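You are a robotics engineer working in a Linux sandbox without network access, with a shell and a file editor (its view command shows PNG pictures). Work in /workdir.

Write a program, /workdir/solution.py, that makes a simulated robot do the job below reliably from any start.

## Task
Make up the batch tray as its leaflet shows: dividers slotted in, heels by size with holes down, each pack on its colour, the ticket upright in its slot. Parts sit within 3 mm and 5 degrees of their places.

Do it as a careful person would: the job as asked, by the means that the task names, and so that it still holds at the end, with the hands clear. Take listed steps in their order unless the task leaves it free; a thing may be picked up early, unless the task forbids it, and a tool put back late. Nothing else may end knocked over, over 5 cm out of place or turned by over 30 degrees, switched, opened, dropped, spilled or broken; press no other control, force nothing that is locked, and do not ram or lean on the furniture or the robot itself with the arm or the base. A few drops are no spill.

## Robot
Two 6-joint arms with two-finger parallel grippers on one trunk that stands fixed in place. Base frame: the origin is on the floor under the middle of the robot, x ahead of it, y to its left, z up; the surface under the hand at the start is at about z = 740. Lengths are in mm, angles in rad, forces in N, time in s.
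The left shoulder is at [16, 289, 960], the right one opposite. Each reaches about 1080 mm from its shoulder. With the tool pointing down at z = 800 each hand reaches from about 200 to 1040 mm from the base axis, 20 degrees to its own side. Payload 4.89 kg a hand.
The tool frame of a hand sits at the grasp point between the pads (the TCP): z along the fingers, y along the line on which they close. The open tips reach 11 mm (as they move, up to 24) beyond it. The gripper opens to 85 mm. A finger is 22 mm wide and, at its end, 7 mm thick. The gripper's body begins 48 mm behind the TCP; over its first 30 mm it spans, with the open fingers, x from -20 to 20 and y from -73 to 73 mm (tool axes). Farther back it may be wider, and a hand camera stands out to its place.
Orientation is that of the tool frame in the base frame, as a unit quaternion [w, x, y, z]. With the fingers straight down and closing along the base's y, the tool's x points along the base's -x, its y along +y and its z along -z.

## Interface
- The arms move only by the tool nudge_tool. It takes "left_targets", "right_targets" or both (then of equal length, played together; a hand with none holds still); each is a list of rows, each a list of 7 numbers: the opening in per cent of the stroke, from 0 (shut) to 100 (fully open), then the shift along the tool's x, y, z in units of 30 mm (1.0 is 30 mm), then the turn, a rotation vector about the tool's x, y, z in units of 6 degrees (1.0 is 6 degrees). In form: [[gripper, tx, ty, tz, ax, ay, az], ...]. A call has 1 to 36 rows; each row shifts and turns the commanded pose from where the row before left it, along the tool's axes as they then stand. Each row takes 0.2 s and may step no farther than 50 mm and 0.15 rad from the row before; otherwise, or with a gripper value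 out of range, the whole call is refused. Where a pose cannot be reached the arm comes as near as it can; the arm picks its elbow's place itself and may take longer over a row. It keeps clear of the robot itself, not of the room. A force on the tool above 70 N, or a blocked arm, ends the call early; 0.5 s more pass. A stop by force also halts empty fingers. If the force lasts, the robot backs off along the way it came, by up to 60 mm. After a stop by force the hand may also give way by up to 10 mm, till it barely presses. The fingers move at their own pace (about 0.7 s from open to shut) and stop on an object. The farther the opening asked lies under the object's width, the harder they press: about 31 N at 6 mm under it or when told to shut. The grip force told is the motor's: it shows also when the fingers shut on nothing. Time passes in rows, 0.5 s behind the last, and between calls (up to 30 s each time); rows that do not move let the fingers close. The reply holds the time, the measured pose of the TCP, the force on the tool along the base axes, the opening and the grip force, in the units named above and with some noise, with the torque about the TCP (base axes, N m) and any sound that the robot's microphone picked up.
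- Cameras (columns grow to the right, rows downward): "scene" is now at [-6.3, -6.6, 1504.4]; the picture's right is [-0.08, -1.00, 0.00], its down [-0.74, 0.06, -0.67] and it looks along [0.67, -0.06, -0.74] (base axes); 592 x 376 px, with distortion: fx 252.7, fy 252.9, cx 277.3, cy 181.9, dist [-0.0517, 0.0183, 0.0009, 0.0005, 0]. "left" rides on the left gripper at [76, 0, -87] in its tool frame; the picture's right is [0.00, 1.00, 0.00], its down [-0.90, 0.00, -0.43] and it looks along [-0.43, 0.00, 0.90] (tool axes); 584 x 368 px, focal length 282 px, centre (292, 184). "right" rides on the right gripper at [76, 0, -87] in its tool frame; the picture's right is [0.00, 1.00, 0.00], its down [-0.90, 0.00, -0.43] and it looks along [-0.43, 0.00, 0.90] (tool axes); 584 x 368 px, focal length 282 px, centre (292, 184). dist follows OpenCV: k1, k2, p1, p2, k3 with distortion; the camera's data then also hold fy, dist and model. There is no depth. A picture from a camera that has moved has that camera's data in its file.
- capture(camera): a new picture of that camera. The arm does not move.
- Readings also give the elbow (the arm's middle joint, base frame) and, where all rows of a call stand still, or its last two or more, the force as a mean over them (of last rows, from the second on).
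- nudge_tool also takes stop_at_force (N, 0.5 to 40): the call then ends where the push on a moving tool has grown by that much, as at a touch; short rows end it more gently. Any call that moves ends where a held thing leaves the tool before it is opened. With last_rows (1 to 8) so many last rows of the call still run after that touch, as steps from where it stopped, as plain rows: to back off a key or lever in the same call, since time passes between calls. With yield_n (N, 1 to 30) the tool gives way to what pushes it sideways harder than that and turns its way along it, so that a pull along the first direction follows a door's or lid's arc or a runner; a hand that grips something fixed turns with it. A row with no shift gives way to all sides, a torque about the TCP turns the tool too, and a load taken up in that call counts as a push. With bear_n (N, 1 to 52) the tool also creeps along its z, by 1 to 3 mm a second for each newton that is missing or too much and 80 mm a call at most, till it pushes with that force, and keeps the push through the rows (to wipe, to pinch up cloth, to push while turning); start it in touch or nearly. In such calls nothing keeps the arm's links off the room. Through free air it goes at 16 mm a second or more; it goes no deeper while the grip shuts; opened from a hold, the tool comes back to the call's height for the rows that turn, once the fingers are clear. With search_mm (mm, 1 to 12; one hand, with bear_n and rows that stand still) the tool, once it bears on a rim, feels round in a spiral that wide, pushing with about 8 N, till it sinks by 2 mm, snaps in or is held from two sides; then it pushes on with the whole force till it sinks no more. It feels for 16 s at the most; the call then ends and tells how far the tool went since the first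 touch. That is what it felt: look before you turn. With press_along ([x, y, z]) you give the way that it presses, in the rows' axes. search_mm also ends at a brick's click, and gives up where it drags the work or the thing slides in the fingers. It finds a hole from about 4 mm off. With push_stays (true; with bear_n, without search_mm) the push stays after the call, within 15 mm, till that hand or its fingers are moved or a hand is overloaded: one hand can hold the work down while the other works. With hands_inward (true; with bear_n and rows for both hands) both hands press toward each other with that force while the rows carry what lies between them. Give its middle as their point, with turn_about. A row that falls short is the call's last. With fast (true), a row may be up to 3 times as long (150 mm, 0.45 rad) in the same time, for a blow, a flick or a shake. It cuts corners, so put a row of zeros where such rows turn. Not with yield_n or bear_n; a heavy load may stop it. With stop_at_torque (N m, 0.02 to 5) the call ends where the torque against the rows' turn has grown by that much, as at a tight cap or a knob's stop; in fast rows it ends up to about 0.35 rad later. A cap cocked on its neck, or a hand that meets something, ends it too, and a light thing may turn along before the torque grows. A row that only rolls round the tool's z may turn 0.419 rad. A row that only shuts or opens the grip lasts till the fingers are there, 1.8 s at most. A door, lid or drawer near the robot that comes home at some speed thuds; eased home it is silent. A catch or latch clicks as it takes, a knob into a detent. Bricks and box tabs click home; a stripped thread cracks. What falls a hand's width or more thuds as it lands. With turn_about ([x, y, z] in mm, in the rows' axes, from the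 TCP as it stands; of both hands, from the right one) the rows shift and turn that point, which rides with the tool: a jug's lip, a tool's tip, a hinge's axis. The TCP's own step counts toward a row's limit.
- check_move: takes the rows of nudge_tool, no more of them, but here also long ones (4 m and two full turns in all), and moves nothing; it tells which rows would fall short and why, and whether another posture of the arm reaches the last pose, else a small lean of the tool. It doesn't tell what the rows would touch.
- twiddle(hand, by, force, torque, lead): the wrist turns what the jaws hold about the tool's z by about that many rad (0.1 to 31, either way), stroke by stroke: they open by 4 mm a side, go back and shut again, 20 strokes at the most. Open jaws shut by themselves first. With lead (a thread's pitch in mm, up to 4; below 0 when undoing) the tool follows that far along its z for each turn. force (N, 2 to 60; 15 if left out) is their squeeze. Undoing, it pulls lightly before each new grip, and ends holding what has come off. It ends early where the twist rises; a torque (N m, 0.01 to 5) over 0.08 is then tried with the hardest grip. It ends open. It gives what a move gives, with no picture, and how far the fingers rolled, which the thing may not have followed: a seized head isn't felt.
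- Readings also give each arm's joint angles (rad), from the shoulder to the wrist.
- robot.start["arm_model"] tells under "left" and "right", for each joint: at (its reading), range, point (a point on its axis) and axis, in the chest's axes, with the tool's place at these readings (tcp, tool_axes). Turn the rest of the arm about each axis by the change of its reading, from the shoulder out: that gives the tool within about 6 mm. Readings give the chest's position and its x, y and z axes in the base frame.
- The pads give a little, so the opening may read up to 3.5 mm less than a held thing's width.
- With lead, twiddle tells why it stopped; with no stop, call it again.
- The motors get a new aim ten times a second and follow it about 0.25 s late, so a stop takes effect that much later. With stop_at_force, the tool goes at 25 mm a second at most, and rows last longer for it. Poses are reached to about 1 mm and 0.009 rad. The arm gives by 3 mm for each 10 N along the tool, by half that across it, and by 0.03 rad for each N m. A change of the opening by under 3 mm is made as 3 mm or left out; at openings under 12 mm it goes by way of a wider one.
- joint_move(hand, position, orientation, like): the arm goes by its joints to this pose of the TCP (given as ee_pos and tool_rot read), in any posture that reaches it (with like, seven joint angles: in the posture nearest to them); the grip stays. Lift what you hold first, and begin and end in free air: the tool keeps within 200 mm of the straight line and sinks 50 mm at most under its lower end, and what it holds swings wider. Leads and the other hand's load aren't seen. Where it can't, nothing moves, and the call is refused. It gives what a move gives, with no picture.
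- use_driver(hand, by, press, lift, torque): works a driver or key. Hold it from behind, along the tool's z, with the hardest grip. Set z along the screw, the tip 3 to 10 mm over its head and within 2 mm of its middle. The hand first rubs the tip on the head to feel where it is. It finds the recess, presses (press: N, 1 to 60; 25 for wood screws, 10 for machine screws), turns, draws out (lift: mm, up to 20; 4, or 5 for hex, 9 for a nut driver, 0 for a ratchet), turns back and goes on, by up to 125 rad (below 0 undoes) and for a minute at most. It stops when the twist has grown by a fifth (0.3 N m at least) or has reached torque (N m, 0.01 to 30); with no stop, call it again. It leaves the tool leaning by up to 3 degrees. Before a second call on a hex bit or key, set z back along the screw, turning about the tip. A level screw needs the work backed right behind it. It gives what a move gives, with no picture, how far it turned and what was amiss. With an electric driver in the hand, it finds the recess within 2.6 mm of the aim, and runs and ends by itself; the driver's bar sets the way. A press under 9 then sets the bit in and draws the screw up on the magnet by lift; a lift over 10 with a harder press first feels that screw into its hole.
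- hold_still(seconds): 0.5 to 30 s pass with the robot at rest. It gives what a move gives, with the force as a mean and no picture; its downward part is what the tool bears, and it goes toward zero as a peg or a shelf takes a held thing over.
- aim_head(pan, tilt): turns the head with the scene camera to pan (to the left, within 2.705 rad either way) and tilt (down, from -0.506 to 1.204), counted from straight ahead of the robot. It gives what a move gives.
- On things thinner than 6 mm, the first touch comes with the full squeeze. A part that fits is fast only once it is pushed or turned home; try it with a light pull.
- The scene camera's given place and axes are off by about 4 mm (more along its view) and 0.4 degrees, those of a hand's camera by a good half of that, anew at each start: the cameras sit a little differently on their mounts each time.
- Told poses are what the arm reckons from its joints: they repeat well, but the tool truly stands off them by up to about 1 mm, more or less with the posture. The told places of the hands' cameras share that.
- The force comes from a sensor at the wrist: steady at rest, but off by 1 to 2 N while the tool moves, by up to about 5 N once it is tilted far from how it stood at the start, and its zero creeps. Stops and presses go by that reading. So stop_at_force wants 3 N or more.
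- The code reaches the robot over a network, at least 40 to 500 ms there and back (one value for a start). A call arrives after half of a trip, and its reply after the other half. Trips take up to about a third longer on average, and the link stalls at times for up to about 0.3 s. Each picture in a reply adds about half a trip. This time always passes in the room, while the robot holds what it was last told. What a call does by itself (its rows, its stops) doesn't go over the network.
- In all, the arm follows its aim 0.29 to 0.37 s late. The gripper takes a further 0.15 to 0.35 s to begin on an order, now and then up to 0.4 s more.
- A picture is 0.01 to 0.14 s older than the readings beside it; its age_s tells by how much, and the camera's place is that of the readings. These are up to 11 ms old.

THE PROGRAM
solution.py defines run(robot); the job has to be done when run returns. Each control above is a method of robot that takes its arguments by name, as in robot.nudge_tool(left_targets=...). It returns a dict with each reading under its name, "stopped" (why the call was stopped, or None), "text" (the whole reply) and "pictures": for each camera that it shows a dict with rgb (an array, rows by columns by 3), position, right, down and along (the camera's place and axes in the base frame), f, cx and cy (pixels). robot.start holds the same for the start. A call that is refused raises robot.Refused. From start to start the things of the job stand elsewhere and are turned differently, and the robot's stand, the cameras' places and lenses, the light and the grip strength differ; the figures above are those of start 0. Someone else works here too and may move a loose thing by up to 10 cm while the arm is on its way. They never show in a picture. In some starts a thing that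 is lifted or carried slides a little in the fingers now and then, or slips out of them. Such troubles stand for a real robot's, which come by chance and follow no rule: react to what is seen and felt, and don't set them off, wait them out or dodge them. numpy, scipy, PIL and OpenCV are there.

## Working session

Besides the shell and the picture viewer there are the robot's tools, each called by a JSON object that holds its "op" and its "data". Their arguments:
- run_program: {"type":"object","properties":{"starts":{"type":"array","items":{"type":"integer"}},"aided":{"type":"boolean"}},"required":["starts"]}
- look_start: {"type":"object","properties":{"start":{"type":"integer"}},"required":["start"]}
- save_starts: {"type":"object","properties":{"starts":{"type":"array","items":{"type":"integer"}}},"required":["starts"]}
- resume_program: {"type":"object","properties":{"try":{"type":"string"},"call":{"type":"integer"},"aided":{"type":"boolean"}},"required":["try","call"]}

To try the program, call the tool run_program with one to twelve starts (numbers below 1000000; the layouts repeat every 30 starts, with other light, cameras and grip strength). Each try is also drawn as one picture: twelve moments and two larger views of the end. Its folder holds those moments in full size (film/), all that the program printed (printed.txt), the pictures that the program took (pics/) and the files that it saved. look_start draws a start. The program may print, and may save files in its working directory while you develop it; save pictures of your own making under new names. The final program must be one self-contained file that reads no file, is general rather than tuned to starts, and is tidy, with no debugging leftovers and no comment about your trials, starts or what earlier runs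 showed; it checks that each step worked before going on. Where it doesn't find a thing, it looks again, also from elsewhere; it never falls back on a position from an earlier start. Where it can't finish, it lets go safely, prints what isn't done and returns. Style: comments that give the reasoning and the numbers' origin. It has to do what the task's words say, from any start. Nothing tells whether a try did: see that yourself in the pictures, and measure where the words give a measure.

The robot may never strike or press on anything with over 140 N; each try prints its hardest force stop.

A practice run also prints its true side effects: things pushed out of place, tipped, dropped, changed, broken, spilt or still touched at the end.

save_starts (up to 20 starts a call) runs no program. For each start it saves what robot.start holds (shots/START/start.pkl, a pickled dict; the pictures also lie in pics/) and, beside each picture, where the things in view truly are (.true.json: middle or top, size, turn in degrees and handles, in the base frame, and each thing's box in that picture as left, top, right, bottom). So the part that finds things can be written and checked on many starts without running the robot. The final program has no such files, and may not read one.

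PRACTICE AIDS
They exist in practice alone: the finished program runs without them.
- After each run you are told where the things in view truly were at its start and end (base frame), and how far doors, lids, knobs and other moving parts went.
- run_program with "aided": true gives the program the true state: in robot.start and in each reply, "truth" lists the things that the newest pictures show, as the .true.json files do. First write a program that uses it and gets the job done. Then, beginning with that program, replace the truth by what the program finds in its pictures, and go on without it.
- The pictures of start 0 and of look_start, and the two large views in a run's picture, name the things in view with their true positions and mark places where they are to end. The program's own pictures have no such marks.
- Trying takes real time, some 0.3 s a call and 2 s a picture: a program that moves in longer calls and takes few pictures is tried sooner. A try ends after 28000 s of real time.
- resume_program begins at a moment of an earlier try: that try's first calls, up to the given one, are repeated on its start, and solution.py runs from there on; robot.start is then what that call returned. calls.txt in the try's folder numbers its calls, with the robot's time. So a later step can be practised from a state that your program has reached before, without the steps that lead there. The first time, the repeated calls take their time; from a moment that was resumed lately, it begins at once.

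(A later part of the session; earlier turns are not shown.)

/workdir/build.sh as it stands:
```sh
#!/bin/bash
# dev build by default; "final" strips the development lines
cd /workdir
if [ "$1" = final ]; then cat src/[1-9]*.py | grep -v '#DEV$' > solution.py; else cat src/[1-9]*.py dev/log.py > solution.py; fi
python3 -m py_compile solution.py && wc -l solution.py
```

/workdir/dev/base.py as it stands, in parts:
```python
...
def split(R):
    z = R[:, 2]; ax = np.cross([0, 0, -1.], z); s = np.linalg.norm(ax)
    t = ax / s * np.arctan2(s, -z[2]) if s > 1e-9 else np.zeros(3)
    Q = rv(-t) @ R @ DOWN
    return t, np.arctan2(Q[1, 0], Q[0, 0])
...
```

{"op": "run_program", "data": {"starts": [3030,3031,3032,3033,3034,3035,3036,3037,3038,3039]}}

```text
start 3030: the program ran to its end; ended at 854 s after 408 calls; force stops 0; side effects: none; picture: runs/062_start3030/film.png
truly, at the start (base frame, mm): wooden batch tray middle [651.0, -49.0, 754.0], turned -91.0 degrees; small bare heel middle [510.0, -474.0, 748.0], turned -98.0 degrees; small bare heel middle [734.0, 363.0, 748.0], turned 123.0 degrees; banded pack of grey covers middle [558.0, -315.0, 751.0], turned -101.0 degrees; medium bare heel middle [517.0, 378.0, 749.0], turned 51.0 degrees; medium bare heel middle [597.0, -457.0, 749.0], turned 116.0 degrees; banded pack of white covers middle [850.0, -297.0, 751.0], turned -16.0 degrees; large bare heel middle [702.0, -458.0, 751.0], turned 8.0 degrees; large bare heel middle [601.0, 346.0, 751.0], turned 88.0 degrees; banded pack of red covers middle [707.0, -313.0, 751.0], turned -106.0 degrees; long divider middle [690.0, 260.0, 757.0], turned -12.0 degrees; short divider middle [678.0, 201.0, 757.0], turned -12.0 degrees; long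 divider middle [684.0, 230.0, 757.0], turned -12.0 degrees; short divider middle [671.0, 172.0, 757.0], turned -12.0 degrees; yellow batch ticket middle [825.0, 22.0, 775.0], turned -95.0 degrees; divider rack middle [681.0, 216.0, 747.0], turned -102.0 degrees
truly, at the end (base frame, mm): wooden batch tray middle [652.0, -45.0, 754.0], turned -91.0 degrees; small bare heel middle [567.0, -6.0, 754.0], turned -90.0 degrees; small bare heel middle [568.0, 75.0, 754.0], turned -91.0 degrees; banded pack of grey covers middle [565.0, -126.0, 757.0], turned -91.0 degrees; medium bare heel middle [646.0, 73.0, 756.0], turned -91.0 degrees; medium bare heel middle [646.0, -10.0, 756.0], turned -91.0 degrees; banded pack of white covers middle [644.0, -127.0, 757.0], turned -92.0 degrees; large bare heel middle [724.0, -9.0, 757.0], turned -92.0 degrees; large bare heel middle [725.0, 72.0, 757.0], turned -91.0 degrees; banded pack of red covers middle [723.0, -129.0, 757.0], turned -91.0 degrees; long divider middle [683.0, -46.0, 757.0], turned -91.0 degrees; short divider middle [646.0, 32.0, 757.0], turned -1.0 degrees; long divider middle [606.0, -45.0, 757.0], turned -91.0 degrees; short divider middle [645.0, -50.0, 757.0], turned -1.0 degrees; yellow batch ticket middle [776.0, -130.0, 779.0], turned -91.0 degrees; address label middle [703.0, 485.0, 815.0], turned -90.0 degrees
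The long divider did not go in.
Trying again, as the part has left the fingers.
Trying again, as the fingers did not get hold of the white pack.
Trying again, as the fingers did not get hold of the white pack.
Trying again, as the white pack is not where it should be.
The tray is made up, and every part was seen in its place.

start 3031: the program ran to its end; ended at 602 s after 289 calls; force stops 0; side effects: none; picture: runs/062_start3031/film.png
truly, at the start (base frame, mm): wooden batch tray middle [707.0, -110.0, 754.0], turned -90.0 degrees; small bare heel middle [622.0, -439.0, 748.0], turned 100.0 degrees; small bare heel middle [901.0, 251.0, 748.0], turned 88.0 degrees; banded pack of grey covers middle [532.0, -361.0, 751.0], turned 65.0 degrees; medium bare heel middle [697.0, 421.0, 749.0], turned -81.0 degrees; medium bare heel middle [626.0, -524.0, 749.0], turned 30.0 degrees; banded pack of white covers middle [850.0, -395.0, 751.0], turned 134.0 degrees; large bare heel middle [812.0, -551.0, 751.0], turned 165.0 degrees; large bare heel middle [725.0, 296.0, 751.0], turned -90.0 degrees; banded pack of red covers middle [708.0, -384.0, 751.0], turned -82.0 degrees; long divider middle [681.0, 197.0, 757.0], turned -1.0 degrees; short divider middle [680.0, 137.0, 757.0], turned -1.0 degrees; long divider middle [680.0, 167.0, 757.0], turned -1.0 degrees; short divider middle [679.0, 107.0, 757.0], turned -1.0 degrees; yellow batch ticket middle [894.0, 49.0, 775.0], turned -84.0 degrees; feed plate middle [660.0, -660.0, 761.0], turned 0.0 degrees
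truly, at the end (base frame, mm): wooden batch tray middle [706.0, -109.0, 754.0], turned -90.0 degrees; small bare heel middle [620.0, -74.0, 754.0], turned -90.0 degrees; small bare heel middle [620.0, 9.0, 754.0], turned -89.0 degrees; banded pack of grey covers middle [620.0, -192.0, 757.0], turned -90.0 degrees; medium bare heel middle [699.0, -73.0, 756.0], turned -88.0 degrees; medium bare heel middle [699.0, 10.0, 756.0], turned -89.0 degrees; banded pack of white covers middle [699.0, -192.0, 757.0], turned -91.0 degrees; large bare heel middle [776.0, -73.0, 757.0], turned -92.0 degrees; large bare heel middle [776.0, 10.0, 757.0], turned -91.0 degrees; banded pack of red covers middle [776.0, -190.0, 757.0], turned -90.0 degrees; long divider middle [738.0, -109.0, 757.0], turned -90.0 degrees; short divider middle [698.0, -31.0, 757.0], turned 0.0 degrees; long divider middle [660.0, -109.0, 757.0], turned -90.0 degrees; short divider middle [699.0, -113.0, 757.0], turned 0.0 degrees; yellow batch ticket middle [830.0, -191.0, 779.0], turned -90.0 degrees; address label middle [753.0, 435.0, 815.0], turned -90.0 degrees
The tray is made up, and every part was seen in its place.

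start 3032: the program ran to its end; ended at 561 s after 259 calls; force stops 0; side effects: none; picture: runs/062_start3032/film.png
truly, at the start (base frame, mm): wooden batch tray middle [580.0, -2.0, 754.0], turned -94.0 degrees; small bare heel middle [637.0, -486.0, 748.0], turned 179.0 degrees; small bare heel middle [783.0, 368.0, 748.0], turned 154.0 degrees; banded pack of grey covers middle [508.0, -286.0, 751.0], turned -63.0 degrees; medium bare heel middle [454.0, 352.0, 749.0], turned 101.0 degrees; medium bare heel middle [628.0, -416.0, 749.0], turned -2.0 degrees; banded pack of white covers middle [785.0, -285.0, 751.0], turned -70.0 degrees; large bare heel middle [743.0, -417.0, 751.0], turned 40.0 degrees; large bare heel middle [549.0, 380.0, 751.0], turned -78.0 degrees; banded pack of red covers middle [625.0, -297.0, 751.0], turned -84.0 degrees; long divider middle [618.0, 300.0, 757.0], turned -2.0 degrees; short divider middle [617.0, 240.0, 757.0], turned -2.0 degrees; long divider middle [617.0, 270.0, 757.0], turned -2.0 degrees; short divider middle [616.0, 210.0, 757.0], turned -2.0 degrees; yellow batch ticket middle [766.0, 61.0, 775.0], turned -77.0 degrees; divider rack middle [617.0, 255.0, 747.0], turned -92.0 degrees
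truly, at the end (base frame, mm): wooden batch tray middle [577.0, 0.0, 754.0], turned -93.0 degrees; small bare heel middle [494.0, 42.0, 754.0], turned -93.0 degrees; small bare heel middle [499.0, 124.0, 754.0], turned -93.0 degrees; banded pack of grey covers middle [486.0, -76.0, 757.0], turned -93.0 degrees; medium bare heel middle [577.0, 121.0, 756.0], turned -90.0 degrees; medium bare heel middle [571.0, 37.0, 756.0], turned -91.0 degrees; banded pack of white covers middle [565.0, -81.0, 757.0], turned -93.0 degrees; large bare heel middle [650.0, 34.0, 757.0], turned -94.0 degrees; large bare heel middle [655.0, 115.0, 757.0], turned -94.0 degrees; banded pack of red covers middle [645.0, -85.0, 757.0], turned -94.0 degrees; long divider middle [609.0, -2.0, 757.0], turned -93.0 degrees; short divider middle [575.0, 78.0, 757.0], turned -3.0 degrees; long divider middle [532.0, 3.0, 757.0], turned -93.0 degrees; short divider middle [570.0, -3.0, 757.0], turned -3.0 degrees; yellow batch ticket middle [697.0, -89.0, 779.0], turned -93.0 degrees; address label middle [653.0, 535.0, 815.0], turned -90.0 degrees
The tray is made up, and every part was seen in its place.

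start 3033: the program ran to its end; ended at 600 s after 285 calls; force stops 0; side effects: none; picture: runs/062_start3033/film.png
truly, at the start (base frame, mm): wooden batch tray middle [632.0, 52.0, 754.0], turned -90.0 degrees; small bare heel middle [540.0, -433.0, 748.0], turned -35.0 degrees; small bare heel middle [830.0, 427.0, 748.0], turned 67.0 degrees; banded pack of grey covers middle [495.0, -282.0, 751.0], turned 114.0 degrees; medium bare heel middle [520.0, 455.0, 749.0], turned -133.0 degrees; medium bare heel middle [675.0, -427.0, 749.0], turned 66.0 degrees; banded pack of white covers middle [954.0, -183.0, 751.0], turned 70.0 degrees; large bare heel middle [849.0, -282.0, 751.0], turned -2.0 degrees; large bare heel middle [611.0, 480.0, 751.0], turned 83.0 degrees; banded pack of red covers middle [709.0, -253.0, 751.0], turned -82.0 degrees; long divider middle [631.0, 356.0, 757.0], turned -2.0 degrees; short divider middle [629.0, 296.0, 757.0], turned -2.0 degrees; long divider middle [630.0, 326.0, 757.0], turned -2.0 degrees; short divider middle [627.0, 266.0, 757.0], turned -2.0 degrees; yellow batch ticket middle [812.0, 141.0, 775.0], turned -84.0 degrees; divider rack middle [629.0, 311.0, 747.0], turned -92.0 degrees
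truly, at the end (base frame, mm): wooden batch tray middle [632.0, 53.0, 754.0], turned -90.0 degrees; small bare heel middle [545.0, 90.0, 754.0], turned -90.0 degrees; small bare heel middle [546.0, 171.0, 754.0], turned -90.0 degrees; banded pack of grey covers middle [546.0, -30.0, 757.0], turned -90.0 degrees; medium bare heel middle [625.0, 172.0, 756.0], turned -90.0 degrees; medium bare heel middle [625.0, 90.0, 756.0], turned -90.0 degrees; banded pack of white covers middle [625.0, -29.0, 757.0], turned -89.0 degrees; large bare heel middle [703.0, 90.0, 757.0], turned -90.0 degrees; large bare heel middle [702.0, 171.0, 757.0], turned -91.0 degrees; banded pack of red covers middle [702.0, -29.0, 757.0], turned -90.0 degrees; long divider middle [663.0, 53.0, 757.0], turned -90.0 degrees; short divider middle [624.0, 130.0, 757.0], turned 0.0 degrees; long divider middle [586.0, 52.0, 757.0], turned -90.0 degrees; short divider middle [625.0, 48.0, 757.0], turned 0.0 degrees; yellow batch ticket middle [757.0, -29.0, 779.0], turned -90.0 degrees; star nut middle [513.0, -650.0, 749.0], turned -90.0 degrees
The tray is made up, and every part was seen in its place.

start 3034: the program ran to its end; ended at 698 s after 286 calls; force stops 0; side effects: none; picture: runs/062_start3034/film.png
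truly, at the start (base frame, mm): wooden batch tray middle [657.0, -60.0, 754.0], turned -90.0 degrees; small bare heel middle [555.0, -516.0, 748.0], turned -100.0 degrees; small bare heel middle [849.0, 308.0, 748.0], turned -7.0 degrees; banded pack of grey covers middle [517.0, -400.0, 751.0], turned 105.0 degrees; medium bare heel middle [525.0, 355.0, 749.0], turned 112.0 degrees; medium bare heel middle [633.0, -514.0, 749.0], turned 130.0 degrees; banded pack of white covers middle [806.0, -289.0, 751.0], turned 15.0 degrees; large bare heel middle [743.0, -409.0, 751.0], turned 91.0 degrees; large bare heel middle [657.0, 343.0, 751.0], turned -134.0 degrees; banded pack of red covers middle [643.0, -321.0, 751.0], turned -65.0 degrees; long divider middle [683.0, 256.0, 757.0], turned 3.0 degrees; short divider middle [686.0, 196.0, 757.0], turned 3.0 degrees; long divider middle [685.0, 226.0, 757.0], turned 3.0 degrees; short divider middle [688.0, 166.0, 757.0], turned 3.0 degrees; yellow batch ticket middle [844.0, -52.0, 775.0], turned -59.0 degrees; divider rack middle [686.0, 211.0, 747.0], turned -87.0 degrees
truly, at the end (base frame, mm): wooden batch tray middle [657.0, -59.0, 754.0], turned -90.0 degrees; small bare heel middle [572.0, -22.0, 754.0], turned -90.0 degrees; small bare heel middle [571.0, 60.0, 754.0], turned -90.0 degrees; banded pack of grey covers middle [571.0, -141.0, 757.0], turned -90.0 degrees; medium bare heel middle [649.0, 59.0, 756.0], turned -89.0 degrees; medium bare heel middle [650.0, -21.0, 756.0], turned -89.0 degrees; banded pack of white covers middle [650.0, -142.0, 757.0], turned -90.0 degrees; large bare heel middle [727.0, -22.0, 757.0], turned -90.0 degrees; large bare heel middle [728.0, 60.0, 757.0],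 turned -89.0 degrees; banded pack of red covers middle [727.0, -142.0, 757.0], turned -90.0 degrees; long divider middle [689.0, -59.0, 757.0], turned -90.0 degrees; short divider middle [650.0, 18.0, 757.0], turned 0.0 degrees; long divider middle [611.0, -59.0, 757.0], turned -90.0 degrees; short divider middle [650.0, -64.0, 757.0], turned 0.0 degrees; yellow batch ticket middle [783.0, -141.0, 779.0], turned -90.0 degrees; address label middle [703.0, 485.0, 815.0], turned -90.0 degrees
The tray is made up, and every part was seen in its place.

start 3035: the program ran to its end; ended at 761 s after 361 calls; force stops 0; side effects: none; picture: runs/062_start3035/film.png
truly, at the start (base frame, mm): wooden batch tray middle [648.0, 52.0, 754.0], turned -89.0 degrees; small bare heel middle [544.0, -431.0, 748.0], turned 3.0 degrees; small bare heel middle [835.0, 435.0, 748.0], turned 142.0 degrees; banded pack of grey covers middle [642.0, -288.0, 751.0], turned -84.0 degrees; medium bare heel middle [519.0, 447.0, 749.0], turned 50.0 degrees; medium bare heel middle [640.0, -406.0, 749.0], turned 42.0 degrees; banded pack of white covers middle [771.0, -182.0, 751.0], turned 169.0 degrees; large bare heel middle [757.0, -351.0, 751.0], turned -59.0 degrees; large bare heel middle [659.0, 437.0, 751.0], turned -134.0 degrees; banded pack of red covers middle [877.0, -355.0, 751.0], turned -82.0 degrees; long divider middle [678.0, 350.0, 757.0], turned 5.0 degrees; short divider middle [684.0, 290.0, 757.0], turned 5.0 degrees; long divider middle [681.0, 320.0, 757.0], turned 5.0 degrees; short divider middle [687.0, 260.0, 757.0], turned 5.0 degrees; yellow batch ticket middle [846.0, 163.0, 775.0], turned -94.0 degrees; divider rack middle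 [682.0, 305.0, 747.0], turned -85.0 degrees
truly, at the end (base frame, mm): wooden batch tray middle [647.0, 53.0, 754.0], turned -89.0 degrees; small bare heel middle [561.0, 89.0, 754.0], turned -89.0 degrees; small bare heel middle [560.0, 169.0, 754.0], turned -89.0 degrees; banded pack of grey covers middle [563.0, -31.0, 757.0], turned -89.0 degrees; medium bare heel middle [637.0, 171.0, 756.0], turned -89.0 degrees; medium bare heel middle [639.0, 88.0, 756.0], turned -89.0 degrees; banded pack of white covers middle [642.0, -31.0, 757.0], turned -87.0 degrees; large bare heel middle [717.0, 91.0, 757.0], turned -89.0 degrees; large bare heel middle [716.0, 173.0, 757.0], turned -89.0 degrees; banded pack of red covers middle [719.0, -26.0, 757.0], turned -88.0 degrees; long divider middle [679.0, 54.0, 757.0], turned -89.0 degrees; short divider middle [638.0, 130.0, 757.0], turned 1.0 degrees; long divider middle [601.0, 52.0, 757.0], turned -89.0 degrees; short divider middle [640.0, 49.0, 757.0], turned 1.0 degrees; yellow batch ticket middle [774.0, -27.0, 779.0], turned -89.0 degrees; star nut middle [513.0, -650.0, 749.0], turned -90.0 degrees
Trying again, as the fingers did not get hold of the white pack.
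Trying again, as the fingers did not get hold of the white pack.
The tray is made up, and every part was seen in its place.

start 3036: the program ran to its end; ended at 727 s after 315 calls; force stops 0; side effects: none; picture: runs/062_start3036/film.png
truly, at the start (base frame, mm): wooden batch tray middle [782.0, -2.0, 754.0], turned -86.0 degrees; small bare heel middle [654.0, -310.0, 748.0], turned -157.0 degrees; small bare heel middle [914.0, 420.0, 748.0], turned 156.0 degrees; banded pack of grey covers middle [729.0, -289.0, 751.0], turned 95.0 degrees; medium bare heel middle [701.0, 416.0, 749.0], turned 91.0 degrees; medium bare heel middle [684.0, -437.0, 749.0], turned 26.0 degrees; banded pack of white covers middle [956.0, -289.0, 751.0], turned 145.0 degrees; large bare heel middle [972.0, -418.0, 751.0], turned -55.0 degrees; large bare heel middle [814.0, 407.0, 751.0], turned -66.0 degrees; banded pack of red covers middle [830.0, -284.0, 751.0], turned -77.0 degrees; long divider middle [828.0, 306.0, 757.0], turned -1.0 degrees; short divider middle [827.0, 246.0, 757.0], turned -1.0 degrees; long divider middle [828.0, 276.0, 757.0], turned -1.0 degrees; short divider middle [826.0, 216.0, 757.0], turned -1.0 degrees; yellow batch ticket middle [975.0, 53.0, 775.0], turned -110.0 degrees; divider rack middle [827.0, 261.0, 747.0], turned -91.0 degrees
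truly, at the end (base frame, mm): wooden batch tray middle [781.0, -1.0, 754.0], turned -86.0 degrees; small bare heel middle [694.0, 30.0, 754.0], turned -86.0 degrees; small bare heel middle [687.0, 112.0, 754.0], turned -86.0 degrees; banded pack of grey covers middle [701.0, -89.0, 757.0], turned -86.0 degrees; medium bare heel middle [767.0, 117.0, 756.0], turned -86.0 degrees; medium bare heel middle [772.0, 35.0, 756.0], turned -88.0 degrees; banded pack of white covers middle [781.0, -84.0, 757.0], turned -86.0 degrees; large bare heel middle [850.0, 40.0, 757.0], turned -86.0 degrees; large bare heel middle [845.0, 123.0, 757.0], turned -87.0 degrees; banded pack of red covers middle [857.0, -77.0, 757.0], turned -86.0 degrees; long divider middle [813.0, 1.0, 757.0], turned -86.0 degrees; short divider middle [769.0, 76.0, 757.0], turned 4.0 degrees; long divider middle [735.0, -5.0, 757.0], turned -86.0 degrees; short divider middle [775.0, -6.0, 757.0], turned 4.0 degrees; yellow batch ticket middle [912.0, -74.0, 779.0], turned -86.0 degrees; star nut middle [663.0, -700.0, 749.0], turned -90.0 degrees
Trying again, as the fingers did not get hold of the medium heel.
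The tray is made up, and every part was seen in its place.

start 3037: the program ran to its end; ended at 626 s after 297 calls; force stops 0; side effects: none; picture: runs/062_start3037/film.png
truly, at the start (base frame, mm): wooden batch tray middle [590.0, -23.0, 754.0], turned -89.0 degrees; small bare heel middle [522.0, -466.0, 748.0], turned -124.0 degrees; small bare heel middle [726.0, 365.0, 748.0], turned -138.0 degrees; banded pack of grey covers middle [697.0, -269.0, 751.0], turned -7.0 degrees; medium bare heel middle [526.0, 392.0, 749.0], turned 55.0 degrees; medium bare heel middle [655.0, -391.0, 749.0], turned 89.0 degrees; banded pack of white covers middle [839.0, -344.0, 751.0], turned -102.0 degrees; large bare heel middle [746.0, -414.0, 751.0], turned 96.0 degrees; large bare heel middle [632.0, 410.0, 751.0], turned -5.0 degrees; banded pack of red covers middle [538.0, -281.0, 751.0], turned -175.0 degrees; long divider middle [624.0, 294.0, 757.0], turned -3.0 degrees; short divider middle [620.0, 234.0, 757.0], turned -3.0 degrees; long divider middle [622.0, 264.0, 757.0], turned -3.0 degrees; short divider middle [619.0, 204.0, 757.0], turned -3.0 degrees; yellow batch ticket middle [767.0, 116.0, 775.0], turned -77.0 degrees; divider rack middle [621.0, 249.0, 747.0], turned -93.0 degrees
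truly, at the end (base frame, mm): wooden batch tray middle [587.0, -20.0, 754.0], turned -89.0 degrees; small bare heel middle [502.0, 15.0, 754.0], turned -89.0 degrees; small bare heel middle [500.0, 97.0, 754.0], turned -89.0 degrees; banded pack of grey covers middle [503.0, -104.0, 757.0], turned -89.0 degrees; medium bare heel middle [577.0, 98.0, 756.0], turned -88.0 degrees; medium bare heel middle [579.0, 17.0, 756.0], turned -89.0 degrees; banded pack of white covers middle [583.0, -103.0, 757.0], turned -88.0 degrees; large bare heel middle [656.0, 99.0, 757.0], turned -91.0 degrees; large bare heel middle [659.0, 18.0, 757.0], turned -88.0 degrees; banded pack of red covers middle [659.0, -100.0, 757.0], turned -89.0 degrees; long divider middle [620.0, -19.0, 757.0], turned -89.0 degrees; short divider middle [579.0, 58.0, 757.0], turned 1.0 degrees; long divider middle [542.0, -21.0, 757.0], turned -89.0 degrees; short divider middle [581.0, -24.0, 757.0], turned 1.0 degrees; yellow batch ticket middle [715.0, -99.0, 780.0], turned -89.0 degrees; address label middle [653.0, 535.0, 815.0], turned -90.0 degrees
Trying again, as the part has left the fingers.
The tray is made up, and every part was seen in its place.

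start 3038: the program ran to its end; ended at 572 s after 281 calls; force stops 0; side effects: none; picture: runs/062_start3038/film.png
truly, at the start (base frame, mm): wooden batch tray middle [743.0, 56.0, 754.0], turned -87.0 degrees; small bare heel middle [620.0, -400.0, 748.0], turned -51.0 degrees; small bare heel middle [1016.0, 476.0, 748.0], turned -95.0 degrees; banded pack of grey covers middle [630.0, -228.0, 751.0], turned 9.0 degrees; medium bare heel middle [619.0, 509.0, 749.0], turned -33.0 degrees; medium bare heel middle [725.0, -365.0, 749.0], turned -80.0 degrees; banded pack of white covers middle [877.0, -210.0, 751.0], turned -32.0 degrees; large bare heel middle [822.0, -375.0, 751.0], turned 76.0 degrees; large bare heel middle [781.0, 434.0, 751.0], turned -84.0 degrees; banded pack of red covers middle [750.0, -232.0, 751.0], turned -86.0 degrees; long divider middle [749.0, 352.0, 757.0], turned 1.0 degrees; short divider middle [750.0, 292.0, 757.0], turned 1.0 degrees; long divider middle [749.0, 322.0, 757.0], turned 1.0 degrees; short divider middle [751.0, 262.0, 757.0], turned 1.0 degrees; yellow batch ticket middle [928.0, 36.0, 775.0], turned -96.0 degrees; feed plate middle [710.0, -510.0, 761.0], turned 0.0 degrees
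truly, at the end (base frame, mm): wooden batch tray middle [741.0, 59.0, 754.0], turned -86.0 degrees; small bare heel middle [652.0, 91.0, 754.0], turned -86.0 degrees; small bare heel middle [647.0, 172.0, 754.0], turned -86.0 degrees; banded pack of grey covers middle [660.0, -28.0, 757.0], turned -86.0 degrees; medium bare heel middle [726.0, 177.0, 756.0], turned -86.0 degrees; medium bare heel middle [731.0, 96.0, 756.0], turned -86.0 degrees; banded pack of white covers middle [739.0, -23.0, 757.0], turned -86.0 degrees; large bare heel middle [809.0, 101.0, 757.0], turned -88.0 degrees; large bare heel middle [803.0, 181.0, 757.0], turned -85.0 degrees; banded pack of red covers middle [817.0, -17.0, 757.0], turned -87.0 degrees; long divider middle [773.0, 61.0, 757.0], turned -86.0 degrees; short divider middle [728.0, 136.0, 757.0], turned 4.0 degrees; long divider middle [695.0, 56.0, 757.0], turned -86.0 degrees; short divider middle [734.0, 55.0, 757.0], turned 4.0 degrees; yellow batch ticket middle [872.0, -12.0, 779.0], turned -86.0 degrees; star nut middle [613.0, -650.0, 749.0], turned -90.0 degrees
Trying again, as the fingers did not get hold of the small heel.
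The tray is made up, and every part was seen in its place.

start 3039: the program ran to its end; ended at 721 s after 297 calls; force stops 0; side effects: none; picture: runs/062_start3039/film.png
truly, at the start (base frame, mm): wooden batch tray middle [757.0, 40.0, 754.0], turned -90.0 degrees; small bare heel middle [664.0, -380.0, 748.0], turned -4.0 degrees; small bare heel middle [905.0, 465.0, 748.0], turned -172.0 degrees; banded pack of grey covers middle [582.0, 93.0, 751.0], turned -88.0 degrees; medium bare heel middle [663.0, 529.0, 749.0], turned 180.0 degrees; medium bare heel middle [856.0, -337.0, 749.0], turned 87.0 degrees; banded pack of white covers middle [988.0, -287.0, 751.0], turned -166.0 degrees; large bare heel middle [783.0, -339.0, 751.0], turned 101.0 degrees; large bare heel middle [670.0, 353.0, 751.0], turned -6.0 degrees; banded pack of red covers middle [786.0, -214.0, 751.0], turned 7.0 degrees; long divider middle [880.0, 353.0, 757.0], turned -6.0 degrees; short divider middle [874.0, 293.0, 757.0], turned -6.0 degrees; long divider middle [877.0, 323.0, 757.0], turned -6.0 degrees; short divider middle [871.0, 264.0, 757.0], turned -6.0 degrees; yellow batch ticket middle [954.0, 37.0, 775.0], turned -92.0 degrees; divider rack middle [876.0, 308.0, 747.0], turned -96.0 degrees
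truly, at the end (base frame, mm): wooden batch tray middle [755.0, 41.0, 754.0], turned -90.0 degrees; small bare heel middle [670.0, 77.0, 754.0], turned -90.0 degrees; small bare heel middle [668.0, 159.0, 754.0], turned -90.0 degrees; banded pack of grey covers middle [669.0, -42.0, 757.0], turned -90.0 degrees; medium bare heel middle [747.0, 159.0, 756.0], turned -89.0 degrees; medium bare heel middle [746.0, 78.0, 756.0], turned -89.0 degrees; banded pack of white covers middle [748.0, -41.0, 757.0], turned -89.0 degrees; large bare heel middle [825.0, 77.0, 757.0], turned -88.0 degrees; large bare heel middle [825.0, 160.0, 757.0], turned -89.0 degrees; banded pack of red covers middle [826.0, -41.0, 757.0], turned -90.0 degrees; long divider middle [786.0, 41.0, 757.0], turned -90.0 degrees; short divider middle [747.0, 118.0, 757.0], turned 0.0 degrees; long divider middle [709.0, 40.0, 757.0], turned -90.0 degrees; short divider middle [748.0, 37.0, 757.0], turned 0.0 degrees; yellow batch ticket middle [880.0, -40.0, 779.0], turned -90.0 degrees; star nut middle [613.0, -650.0, 749.0], turned -90.0 degrees
Trying again, as the fingers did not get hold of the white pack.
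The tray is made up, and every part was seen in its place.
```

```bash
cd /workdir && cat > /tmp/s62.txt <<'E'
3030 652 -45 -91, 567 -6 -90, 568 75 -91, 565 -126 -91, 646 73 -91, 646 -10 -91, 644 -127 -92, 724 -9 -92, 725 72 -91, 723 -129 -91, 683 -46 -91, 646 32 -1, 606 -45 -91, 645 -50 -1, 776 -130 -91
3031 706 -109 -90, 620 -74 -90, 620 9 -89, 620 -192 -90, 699 -73 -88, 699 10 -89, 699 -192 -91, 776 -73 -92, 776 10 -91, 776 -190 -90, 738 -109 -90, 698 -31 0, 660 -109 -90, 699 -113 0, 830 -191 -90
3032 577 0 -93, 494 42 -93, 499 124 -93, 486 -76 -93, 577 121 -90, 571 37 -91, 565 -81 -93, 650 34 -94, 655 115 -94, 645 -85 -94, 609 -2 -93, 575 78 -3, 532 3 -93, 570 -3 -3, 697 -89 -93
3033 632 53 -90, 545 90 -90, 546 171 -90, 546 -30 -90, 625 172 -90, 625 90 -90, 625 -29 -89, 703 90 -90, 702 171 -91, 702 -29 -90, 663 53 -90, 624 130 0, 586 52 -90, 625 48 0, 757 -29 -90
3034 657 -59 -90, 572 -22 -90, 571 60 -90, 571 -141 -90, 649 59 -89, 650 -21 -89, 650 -142 -90, 727 -22 -90, 728 60 -89, 727 -142 -90, 689 -59 -90, 650 18 0, 611 -59 -90, 650 -64 0, 783 -141 -90
3035 647 53 -89, 561 89 -89, 560 169 -89, 563 -31 -89, 637 171 -89, 639 88 -89, 642 -31 -87, 717 91 -89, 716 173 -89, 719 -26 -88, 679 54 -89, 638 130 1, 601 52 -89, 640 49 1, 774 -27 -89
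3036 781 -1 -86, 694 30 -86, 687 112 -86, 701 -89 -86, 767 117 -86, 772 35 -88, 781 -84 -86, 850 40 -86, 845 123 -87, 857 -77 -86, 813 1 -86, 769 76 4, 735 -5 -86, 775 -6 4, 912 -74 -86
3037 587 -20 -89, 502 15 -89, 500 97 -89, 503 -104 -89, 577 98 -88, 579 17 -89, 583 -103 -88, 656 99 -91, 659 18 -88, 659 -100 -89, 620 -19 -89, 579 58 1, 542 -21 -89, 581 -24 1, 715 -99 -89
3038 741 59 -86, 652 91 -86, 647 172 -86, 660 -28 -86, 726 177 -86, 731 96 -86, 739 -23 -86, 809 101 -88, 803 181 -85, 817 -17 -87, 773 61 -86, 728 136 4, 695 56 -86, 734 55 4, 872 -12 -86
3039 755 41 -90, 670 77 -90, 668 159 -90, 669 -42 -90, 747 159 -89, 746 78 -89, 748 -41 -89, 825 77 -88, 825 160 -89, 826 -41 -90, 786 41 -90, 747 118 0, 709 40 -90, 748 37 0, 880 -40 -90
E
python3 dev/score.py /tmp/s62.txt | head -10; for s in 3030 3035; do ls runs/062_start$s/pics | grep png | tail -34 | sed 's/.png//' | tr '\n' ' '; echo; done
```

```text
3030 | yaw+0.00: worst 2.1 mm (m) 1.0 deg | yaw+0.15: worst 2.1 mm (m) 1.2 deg [0.9 0.8 0.8 1.3 2.1 0.2 0.5 1.  1.6 1.1 1.1 0.7 1.1 1.2]
3031 | yaw+0.00: worst 2.2 mm (s) 2.0 deg | yaw+0.20: worst 1.9 mm (s) 2.2 deg [1.9 0.9 1.5 1.  0.4 1.  1.5 0.6 1.5 0.1 0.7 0.2 0.  1.4]
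3032 | yaw+0.00: worst 2.3 mm (grey) 3.0 deg | yaw-0.30: worst 2.1 mm (red) 3.3 deg [0.3 0.3 1.7 1.8 1.2 0.5 1.1 0.4 2.1 0.2 0.6 1.  0.6 0.1]
3033 | yaw+0.00: worst 2.0 mm (s) 1.0 deg | yaw+0.15: worst 1.9 mm (s) 1.2 deg [1.9 1.  1.4 0.3 0.1 0.2 0.2 1.4 1.2 1.  1.3 0.9 1.  0.4]
3034 | yaw+0.00: worst 1.4 mm (red) 1.0 deg | yaw+0.05: worst 1.5 mm (red) 0.9 deg [0.1 0.9 1.1 1.3 1.  1.  1.  0.1 1.5 0.  1.  0.  1.  0.9]
3035 | yaw+0.00: worst 2.0 mm (white) 2.0 deg | yaw+0.20: worst 1.9 mm (white) 1.8 deg [0.8 1.3 0.8 1.  1.9 1.9 0.5 0.7 1.7 0.3 0.9 0.  0.2 0.7]
3036 | yaw+0.00: worst 1.5 mm (l) 2.0 deg | yaw-0.10: worst 1.6 mm (white) 1.9 deg [0.3 1.1 0.9 1.1 0.7 1.6 1.  1.3 1.1 0.2 0.4 0.9 0.9 0.8]
3037 | yaw+0.00: worst 1.8 mm (white) 2.0 deg | yaw+0.15: worst 1.8 mm (l) 2.2 deg [0.8 0.5 0.7 1.  0.3 1.6 1.5 1.8 0.8 1.1 0.6 1.  0.9 1.5]
3038 | yaw+0.00: worst 2.2 mm (T) 2.0 deg | yaw+0.05: worst 2.2 mm (grey) 2.1 deg [1.9 0.9 2.2 0.4 0.7 0.9 0.2 1.8 1.  0.3 0.6 0.3 0.6 2. ]
3039 | yaw+0.00: worst 2.2 mm (s) 2.0 deg | yaw+0.40: worst 1.7 mm (m) 1.6 deg [0.5 1.2 1.6 1.  1.7 0.6 1.7 0.5 0.8 1.  1.1 0.7 0.1 0.6]
320_right 326_right 328_right 335_right 338_right 340_right 342_right 349_right 351_right 353_right 355_right 365_right 367_right 373_right 380_right 382_right 388_right 394_right 396_right 403_right 412_right 414_right 416_right 419_right 421_right 430_right 432_right 434_right 436_right 438_right 448_right 450_right 452_right 454_right 
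246_right 252_right 259_right 261_right 270_right 273_right 282_right 284_right 294_right 296_right 302_right 309_right 311_right 318_right 321_right 323_right 326_left 335_right 337_right 339_right 341_right 350_right 352_right 359_right 365_right 367_right 374_right 380_right 383_left 389_left 399_left 401_left 403_left 405_left 
```

```bash
cd /workdir && cat > /tmp/grid.py <<'E'
import cv2,numpy as np,sys,glob
run=sys.argv[1]; lo,hi=int(sys.argv[2]),int(sys.argv[3]); sc=float(sys.argv[4]); n=int(sys.argv[5])
fs=sorted((f for f in glob.glob(run+'/pics/*.png') if lo<=int(f.split('/')[-1].split('_')[0])<=hi),key=lambda f:int(f.split('/')[-1].split('_')[0]))
ims=[cv2.resize(cv2.imread(f),None,fx=sc,fy=sc,interpolation=cv2.INTER_AREA) for f in fs]
for f,i in zip(fs,ims): cv2.putText(i,f.split('/')[-1],(3,14),0,.5,(0,255,0),1)
while len(ims)%n: ims.append(ims[0]*0)
cv2.imwrite(sys.argv[6],np.vstack([np.hstack(ims[i:i+n]) for i in range(0,len(ims),n)]))
E
python3 /tmp/grid.py runs/062_start3030 320 421 0.55 5 /tmp/a.png; python3 /tmp/grid.py runs/062_start3035 294 367 0.55 5 /tmp/b.png
```

```text
(no output)
```

View /tmp/a.png

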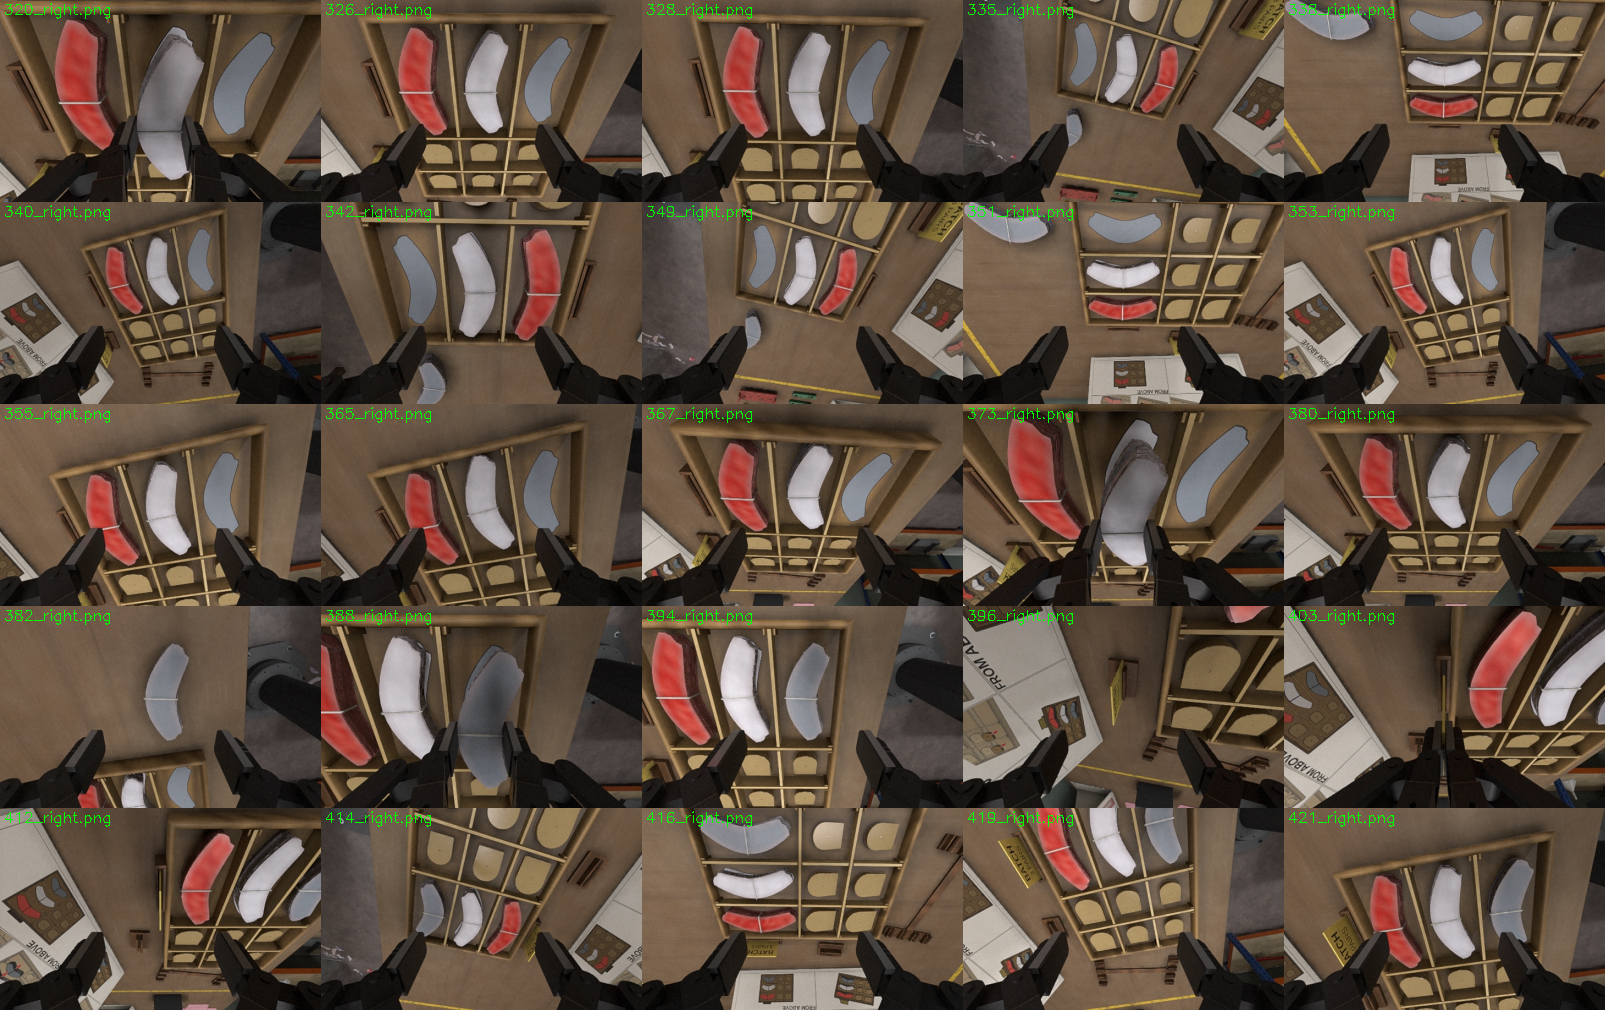

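View /tmp/b.png

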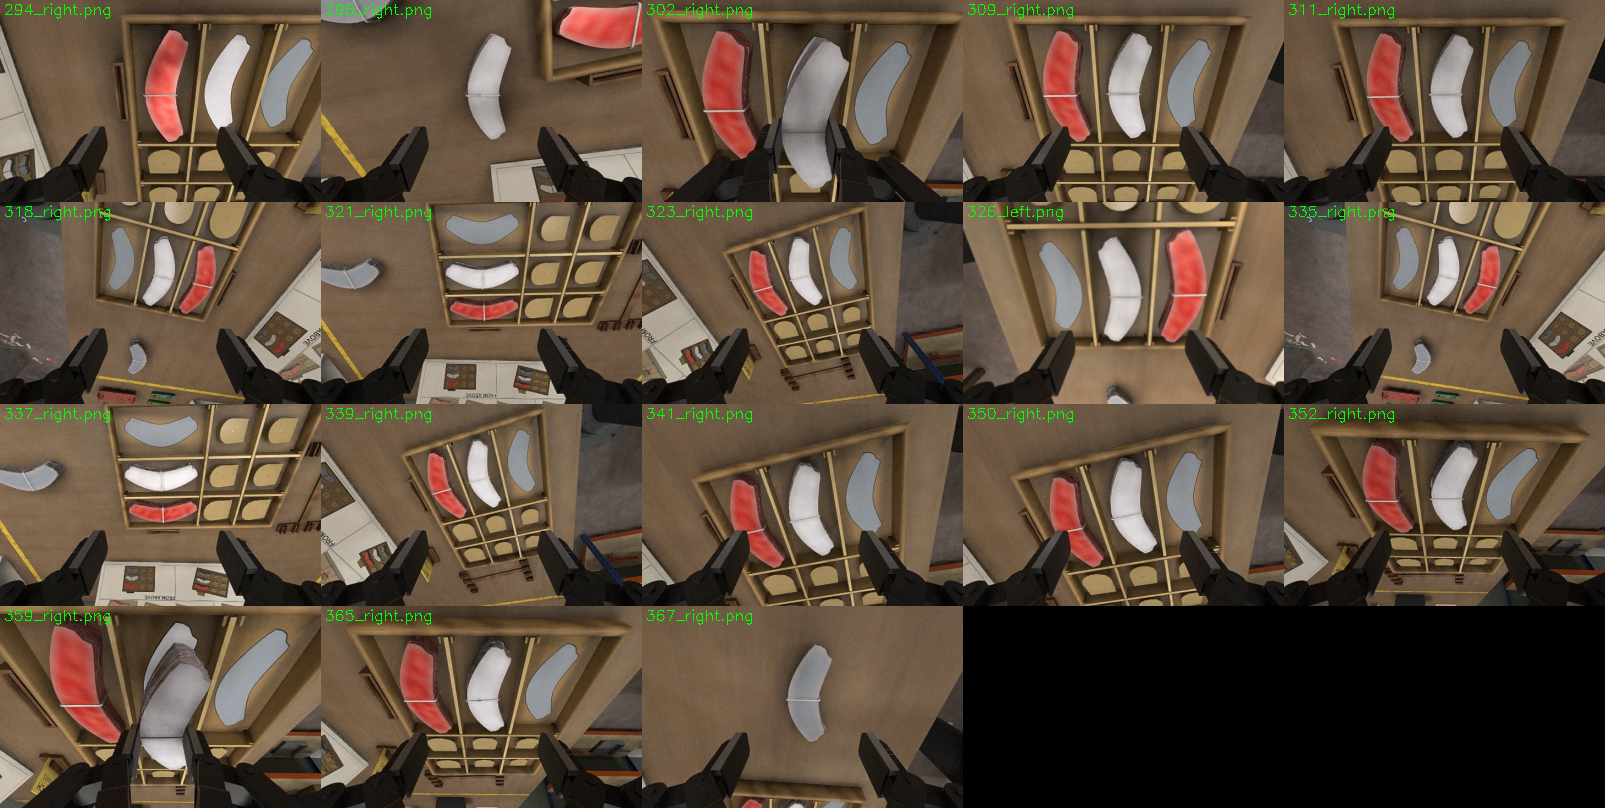

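```bash
cd /workdir && cat dev/log.py | head -70; cat dev/d.sh dev/s.sh; ./build.sh; grep -c _Burn solution.py
```

```text
# ---- development wrapper (not part of the solution)
import pickle as _pickle
np.set_printoptions(suppress=True, precision=2, linewidth=200)
def show(F): return np.r_[F[:3,3],np.degrees(Rotation.from_matrix(F[:3,:3]).as_rotvec())]
def showd(a,b): return offset(a,b)/[1,1,1,DEG,DEG,DEG]
_LOG=open('log.txt','w')
def log(*a): print(*a,file=_LOG,flush=True)
class _Spy:
    def __init__(s,r): s.r=r; s.start=r.start; s.Refused=r.Refused; s.n=0; s.last=r.start; s.truth=r.start.get('truth')
    def __getattr__(s,name):
        def call(**k):
            out=getattr(s.r,name)(**k); s.n+=1; s.truth=out.get('truth',s.truth)
            if name=='capture':
                h=k['camera']; log(f'  #{s.n} picture {h}')
                _pickle.dump(dict(pic={a:b for a,b in out['pictures'][h].items() if a!='rgb'},hand=h,truth=out.get('truth'),read={a:b for a,b in s.last.items() if a!='pictures'}),open(f'p{s.n:03d}.pkl','wb'))
            elif 'clock' in out:
                s.last=out
                if 'out of reach' in out['text']: log(f'  #{s.n} SHORT',[l for l in out['text'].split('\n') if 'out of reach' in l])
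                if out['stopped'] or 'heard' in out['text'] or 'sound' in out['text']: log(f'  #{s.n} t={out["clock"]} stopped:',out['stopped'],[l for l in out['text'].split('\n') if 'heard' in l or 'sound' in l])
            return out
        return call
def true_error(arms,kind,pose):
    T=arms.robot.truth
    if not T: return ''
    c=pose@frame((0,0,kind.height/2))
    L=[t for t in T if all(w in t['name'] for w in str(kind).split()) and 'stand' not in t['name']]
    if not L: return 'TRUE unseen'
    t=min(L,key=lambda t:np.linalg.norm(c[:3,3]-t['centre']))
    d=c[:3,:3].T@(t['centre']-c[:3,3])
    return 'TRUE-est %s yaw %.1f tilt %s'%(np.round(d,1),wrap(t['yaw']*DEG-yaw_of(c))/DEG,t['tilt'])
_run=run
def run(robot): _run(_Spy(robot))
def dump(job,part):
    s=job.scene; u=s.surroundings
    _pickle.dump(dict(tray=s.tray,rack=s.rack,stand=s.stand,sur=u and (u.heights,u.edge),mount=job.arms.mount,index=s.parts.index(part),
        parts=[(p.pose,p.near,p.home) for p in s.parts]),open(f's{job.arms.robot.n:03d}.pkl','wb'))
#!/bin/bash
# compact story of the drops in a run: d.sh NNN [start]
for f in /workdir/runs/$1_start${2:-*}/log.txt; do echo "== $(basename $(dirname $f))"
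awk '/EMULATED|left the tool/{on=1} /DONE/{if(on)printf " DONE\n"; on=0}
 on&&/^(long|short|large|medium|small|red|white|grey|ticket)/{printf " | %s", (k==$1)?"":$1; k=$1}
 !on&&/^(long|short|large|medium|small|red|white|grey|ticket)/{k=$1; nm=$1}
 /EMULATED/{printf "%s drop%s:", nm, $5} /left the tool/{printf " SLIP"}
 on&&/upright/{for(i=2;i<=NF;i++) if($i+0==$i){printf " u%s",$i; break}} on&&/tumbled/{printf " t%s",$2}
 on&&/found/{gsub(/[][]/," "); printf " (%s %s %s y%s t%s)",$3,$4,$5,$7,$9}
 on&&/  plan/{printf " %s-%s %s",$2,substr($3,1,1),$5} on&&/make room/{printf " ROOM"} on&&/rescue at/{printf " rescue"} on&&/  leg/{printf " leg"} on&&/  under/{printf " scoop:%s",$2}
 on&&/  look/{if($2<0.7)printf " look%s",$2} on&&/seated/{printf " seat%s",$2} on&&/  slide/{printf " slide"}
 /TROUBLE/&&!/left the fingers/{$1=""; printf " [%s]",substr($0,2,42)} /FAILED/{printf "\n%s\n",$0} /FINAL/{print}' $f | cut -c1-${3:-420}; done
#!/bin/bash
# summary without the plain one-shot successes
python3 /workdir/dev/sum.py $1 | cut -c1-${2:-240} | awk '!/^(long|short|large|medium|small|red|white|grey|ticket).*:( P-[lr] [0-9.]+\/[0-9.]+)( fall[0-9.]+ left[0-9.]+)?( \|  slide)? OK/' | grep -v '^ *$' | grep -v '>>END'
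2398 solution.py
0
```

{"op": "run_program", "data": {"starts": [3035,3030], "aided": true}}

```text
start 3035: the program ran to its end; ended at 597 s after 275 calls; force stops 0; side effects: none; picture: runs/063_start3035/film.png
truly, at the start (base frame, mm): wooden batch tray middle [648.0, 52.0, 754.0], turned -89.0 degrees; small bare heel middle [544.0, -431.0, 748.0], turned 3.0 degrees; small bare heel middle [835.0, 435.0, 748.0], turned 142.0 degrees; banded pack of grey covers middle [642.0, -288.0, 751.0], turned -84.0 degrees; medium bare heel middle [519.0, 447.0, 749.0], turned 50.0 degrees; medium bare heel middle [640.0, -406.0, 749.0], turned 42.0 degrees; banded pack of white covers middle [771.0, -182.0, 751.0], turned 169.0 degrees; large bare heel middle [757.0, -351.0, 751.0], turned -59.0 degrees; large bare heel middle [659.0, 437.0, 751.0], turned -134.0 degrees; banded pack of red covers middle [877.0, -355.0, 751.0], turned -82.0 degrees; long divider middle [678.0, 350.0, 757.0], turned 5.0 degrees; short divider middle [684.0, 290.0, 757.0], turned 5.0 degrees; long divider middle [681.0, 320.0, 757.0], turned 5.0 degrees; short divider middle [687.0, 260.0, 757.0], turned 5.0 degrees; yellow batch ticket middle [846.0, 163.0, 775.0], turned -94.0 degrees; divider rack middle [682.0, 305.0, 747.0], turned -85.0 degrees
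truly, at the end (base frame, mm): wooden batch tray middle [647.0, 53.0, 754.0], turned -89.0 degrees; small bare heel middle [562.0, 88.0, 754.0], turned -88.0 degrees; small bare heel middle [560.0, 169.0, 754.0], turned -89.0 degrees; banded pack of grey covers middle [563.0, -32.0, 757.0], turned -88.0 degrees; medium bare heel middle [637.0, 171.0, 756.0], turned -87.0 degrees; medium bare heel middle [640.0, 89.0, 756.0], turned -87.0 degrees; banded pack of white covers middle [642.0, -30.0, 757.0], turned -89.0 degrees; large bare heel middle [717.0, 91.0, 757.0], turned -89.0 degrees; large bare heel middle [715.0, 174.0, 757.0], turned -89.0 degrees; banded pack of red covers middle [720.0, -26.0, 757.0], turned -88.0 degrees; long divider middle [679.0, 53.0, 757.0], turned -89.0 degrees; short divider middle [639.0, 130.0, 757.0], turned 1.0 degrees; long divider middle [601.0, 52.0, 757.0], turned -89.0 degrees; short divider middle [641.0, 49.0, 757.0], turned 1.0 degrees; yellow batch ticket middle [774.0, -26.0, 779.0], turned -89.0 degrees; star nut middle [513.0, -650.0, 749.0], turned -90.0 degrees
The tray is made up, and every part was seen in its place.

start 3030: the program ran to its end; ended at 632 s after 313 calls; force stops 0; side effects: none; picture: runs/063_start3030/film.png
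truly, at the start (base frame, mm): wooden batch tray middle [651.0, -49.0, 754.0], turned -91.0 degrees; small bare heel middle [510.0, -474.0, 748.0], turned -98.0 degrees; small bare heel middle [734.0, 363.0, 748.0], turned 123.0 degrees; banded pack of grey covers middle [558.0, -315.0, 751.0], turned -101.0 degrees; medium bare heel middle [517.0, 378.0, 749.0], turned 51.0 degrees; medium bare heel middle [597.0, -457.0, 749.0], turned 116.0 degrees; banded pack of white covers middle [850.0, -297.0, 751.0], turned -16.0 degrees; large bare heel middle [702.0, -458.0, 751.0], turned 8.0 degrees; large bare heel middle [601.0, 346.0, 751.0], turned 88.0 degrees; banded pack of red covers middle [707.0, -313.0, 751.0], turned -106.0 degrees; long divider middle [690.0, 260.0, 757.0], turned -12.0 degrees; short divider middle [678.0, 201.0, 757.0], turned -12.0 degrees; long divider middle [684.0, 230.0, 757.0], turned -12.0 degrees; short divider middle [671.0, 172.0, 757.0], turned -12.0 degrees; yellow batch ticket middle [825.0, 22.0, 775.0], turned -95.0 degrees; divider rack middle [681.0, 216.0, 747.0], turned -102.0 degrees
truly, at the end (base frame, mm): wooden batch tray middle [651.0, -48.0, 754.0], turned -90.0 degrees; small bare heel middle [567.0, -11.0, 754.0], turned -90.0 degrees; small bare heel middle [568.0, 70.0, 754.0], turned -90.0 degrees; banded pack of grey covers middle [566.0, -131.0, 757.0], turned -90.0 degrees; medium bare heel middle [644.0, 70.0, 756.0], turned -91.0 degrees; medium bare heel middle [644.0, -12.0, 756.0], turned -91.0 degrees; banded pack of white covers middle [645.0, -132.0, 757.0], turned -92.0 degrees; large bare heel middle [723.0, -12.0, 757.0], turned -89.0 degrees; large bare heel middle [723.0, 71.0,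 757.0], turned -90.0 degrees; banded pack of red covers middle [723.0, -132.0, 757.0], turned -90.0 degrees; long divider middle [683.0, -49.0, 757.0], turned -90.0 degrees; short divider middle [644.0, 29.0, 757.0], turned 0.0 degrees; long divider middle [605.0, -49.0, 757.0], turned -90.0 degrees; short divider middle [644.0, -53.0, 757.0], turned 0.0 degrees; yellow batch ticket middle [776.0, -131.0, 779.0], turned -90.0 degrees; address label middle [703.0, 485.0, 815.0], turned -90.0 degrees
Trying again, as the fingers did not get hold of the white pack.
The tray is made up, and every part was seen in its place.
```

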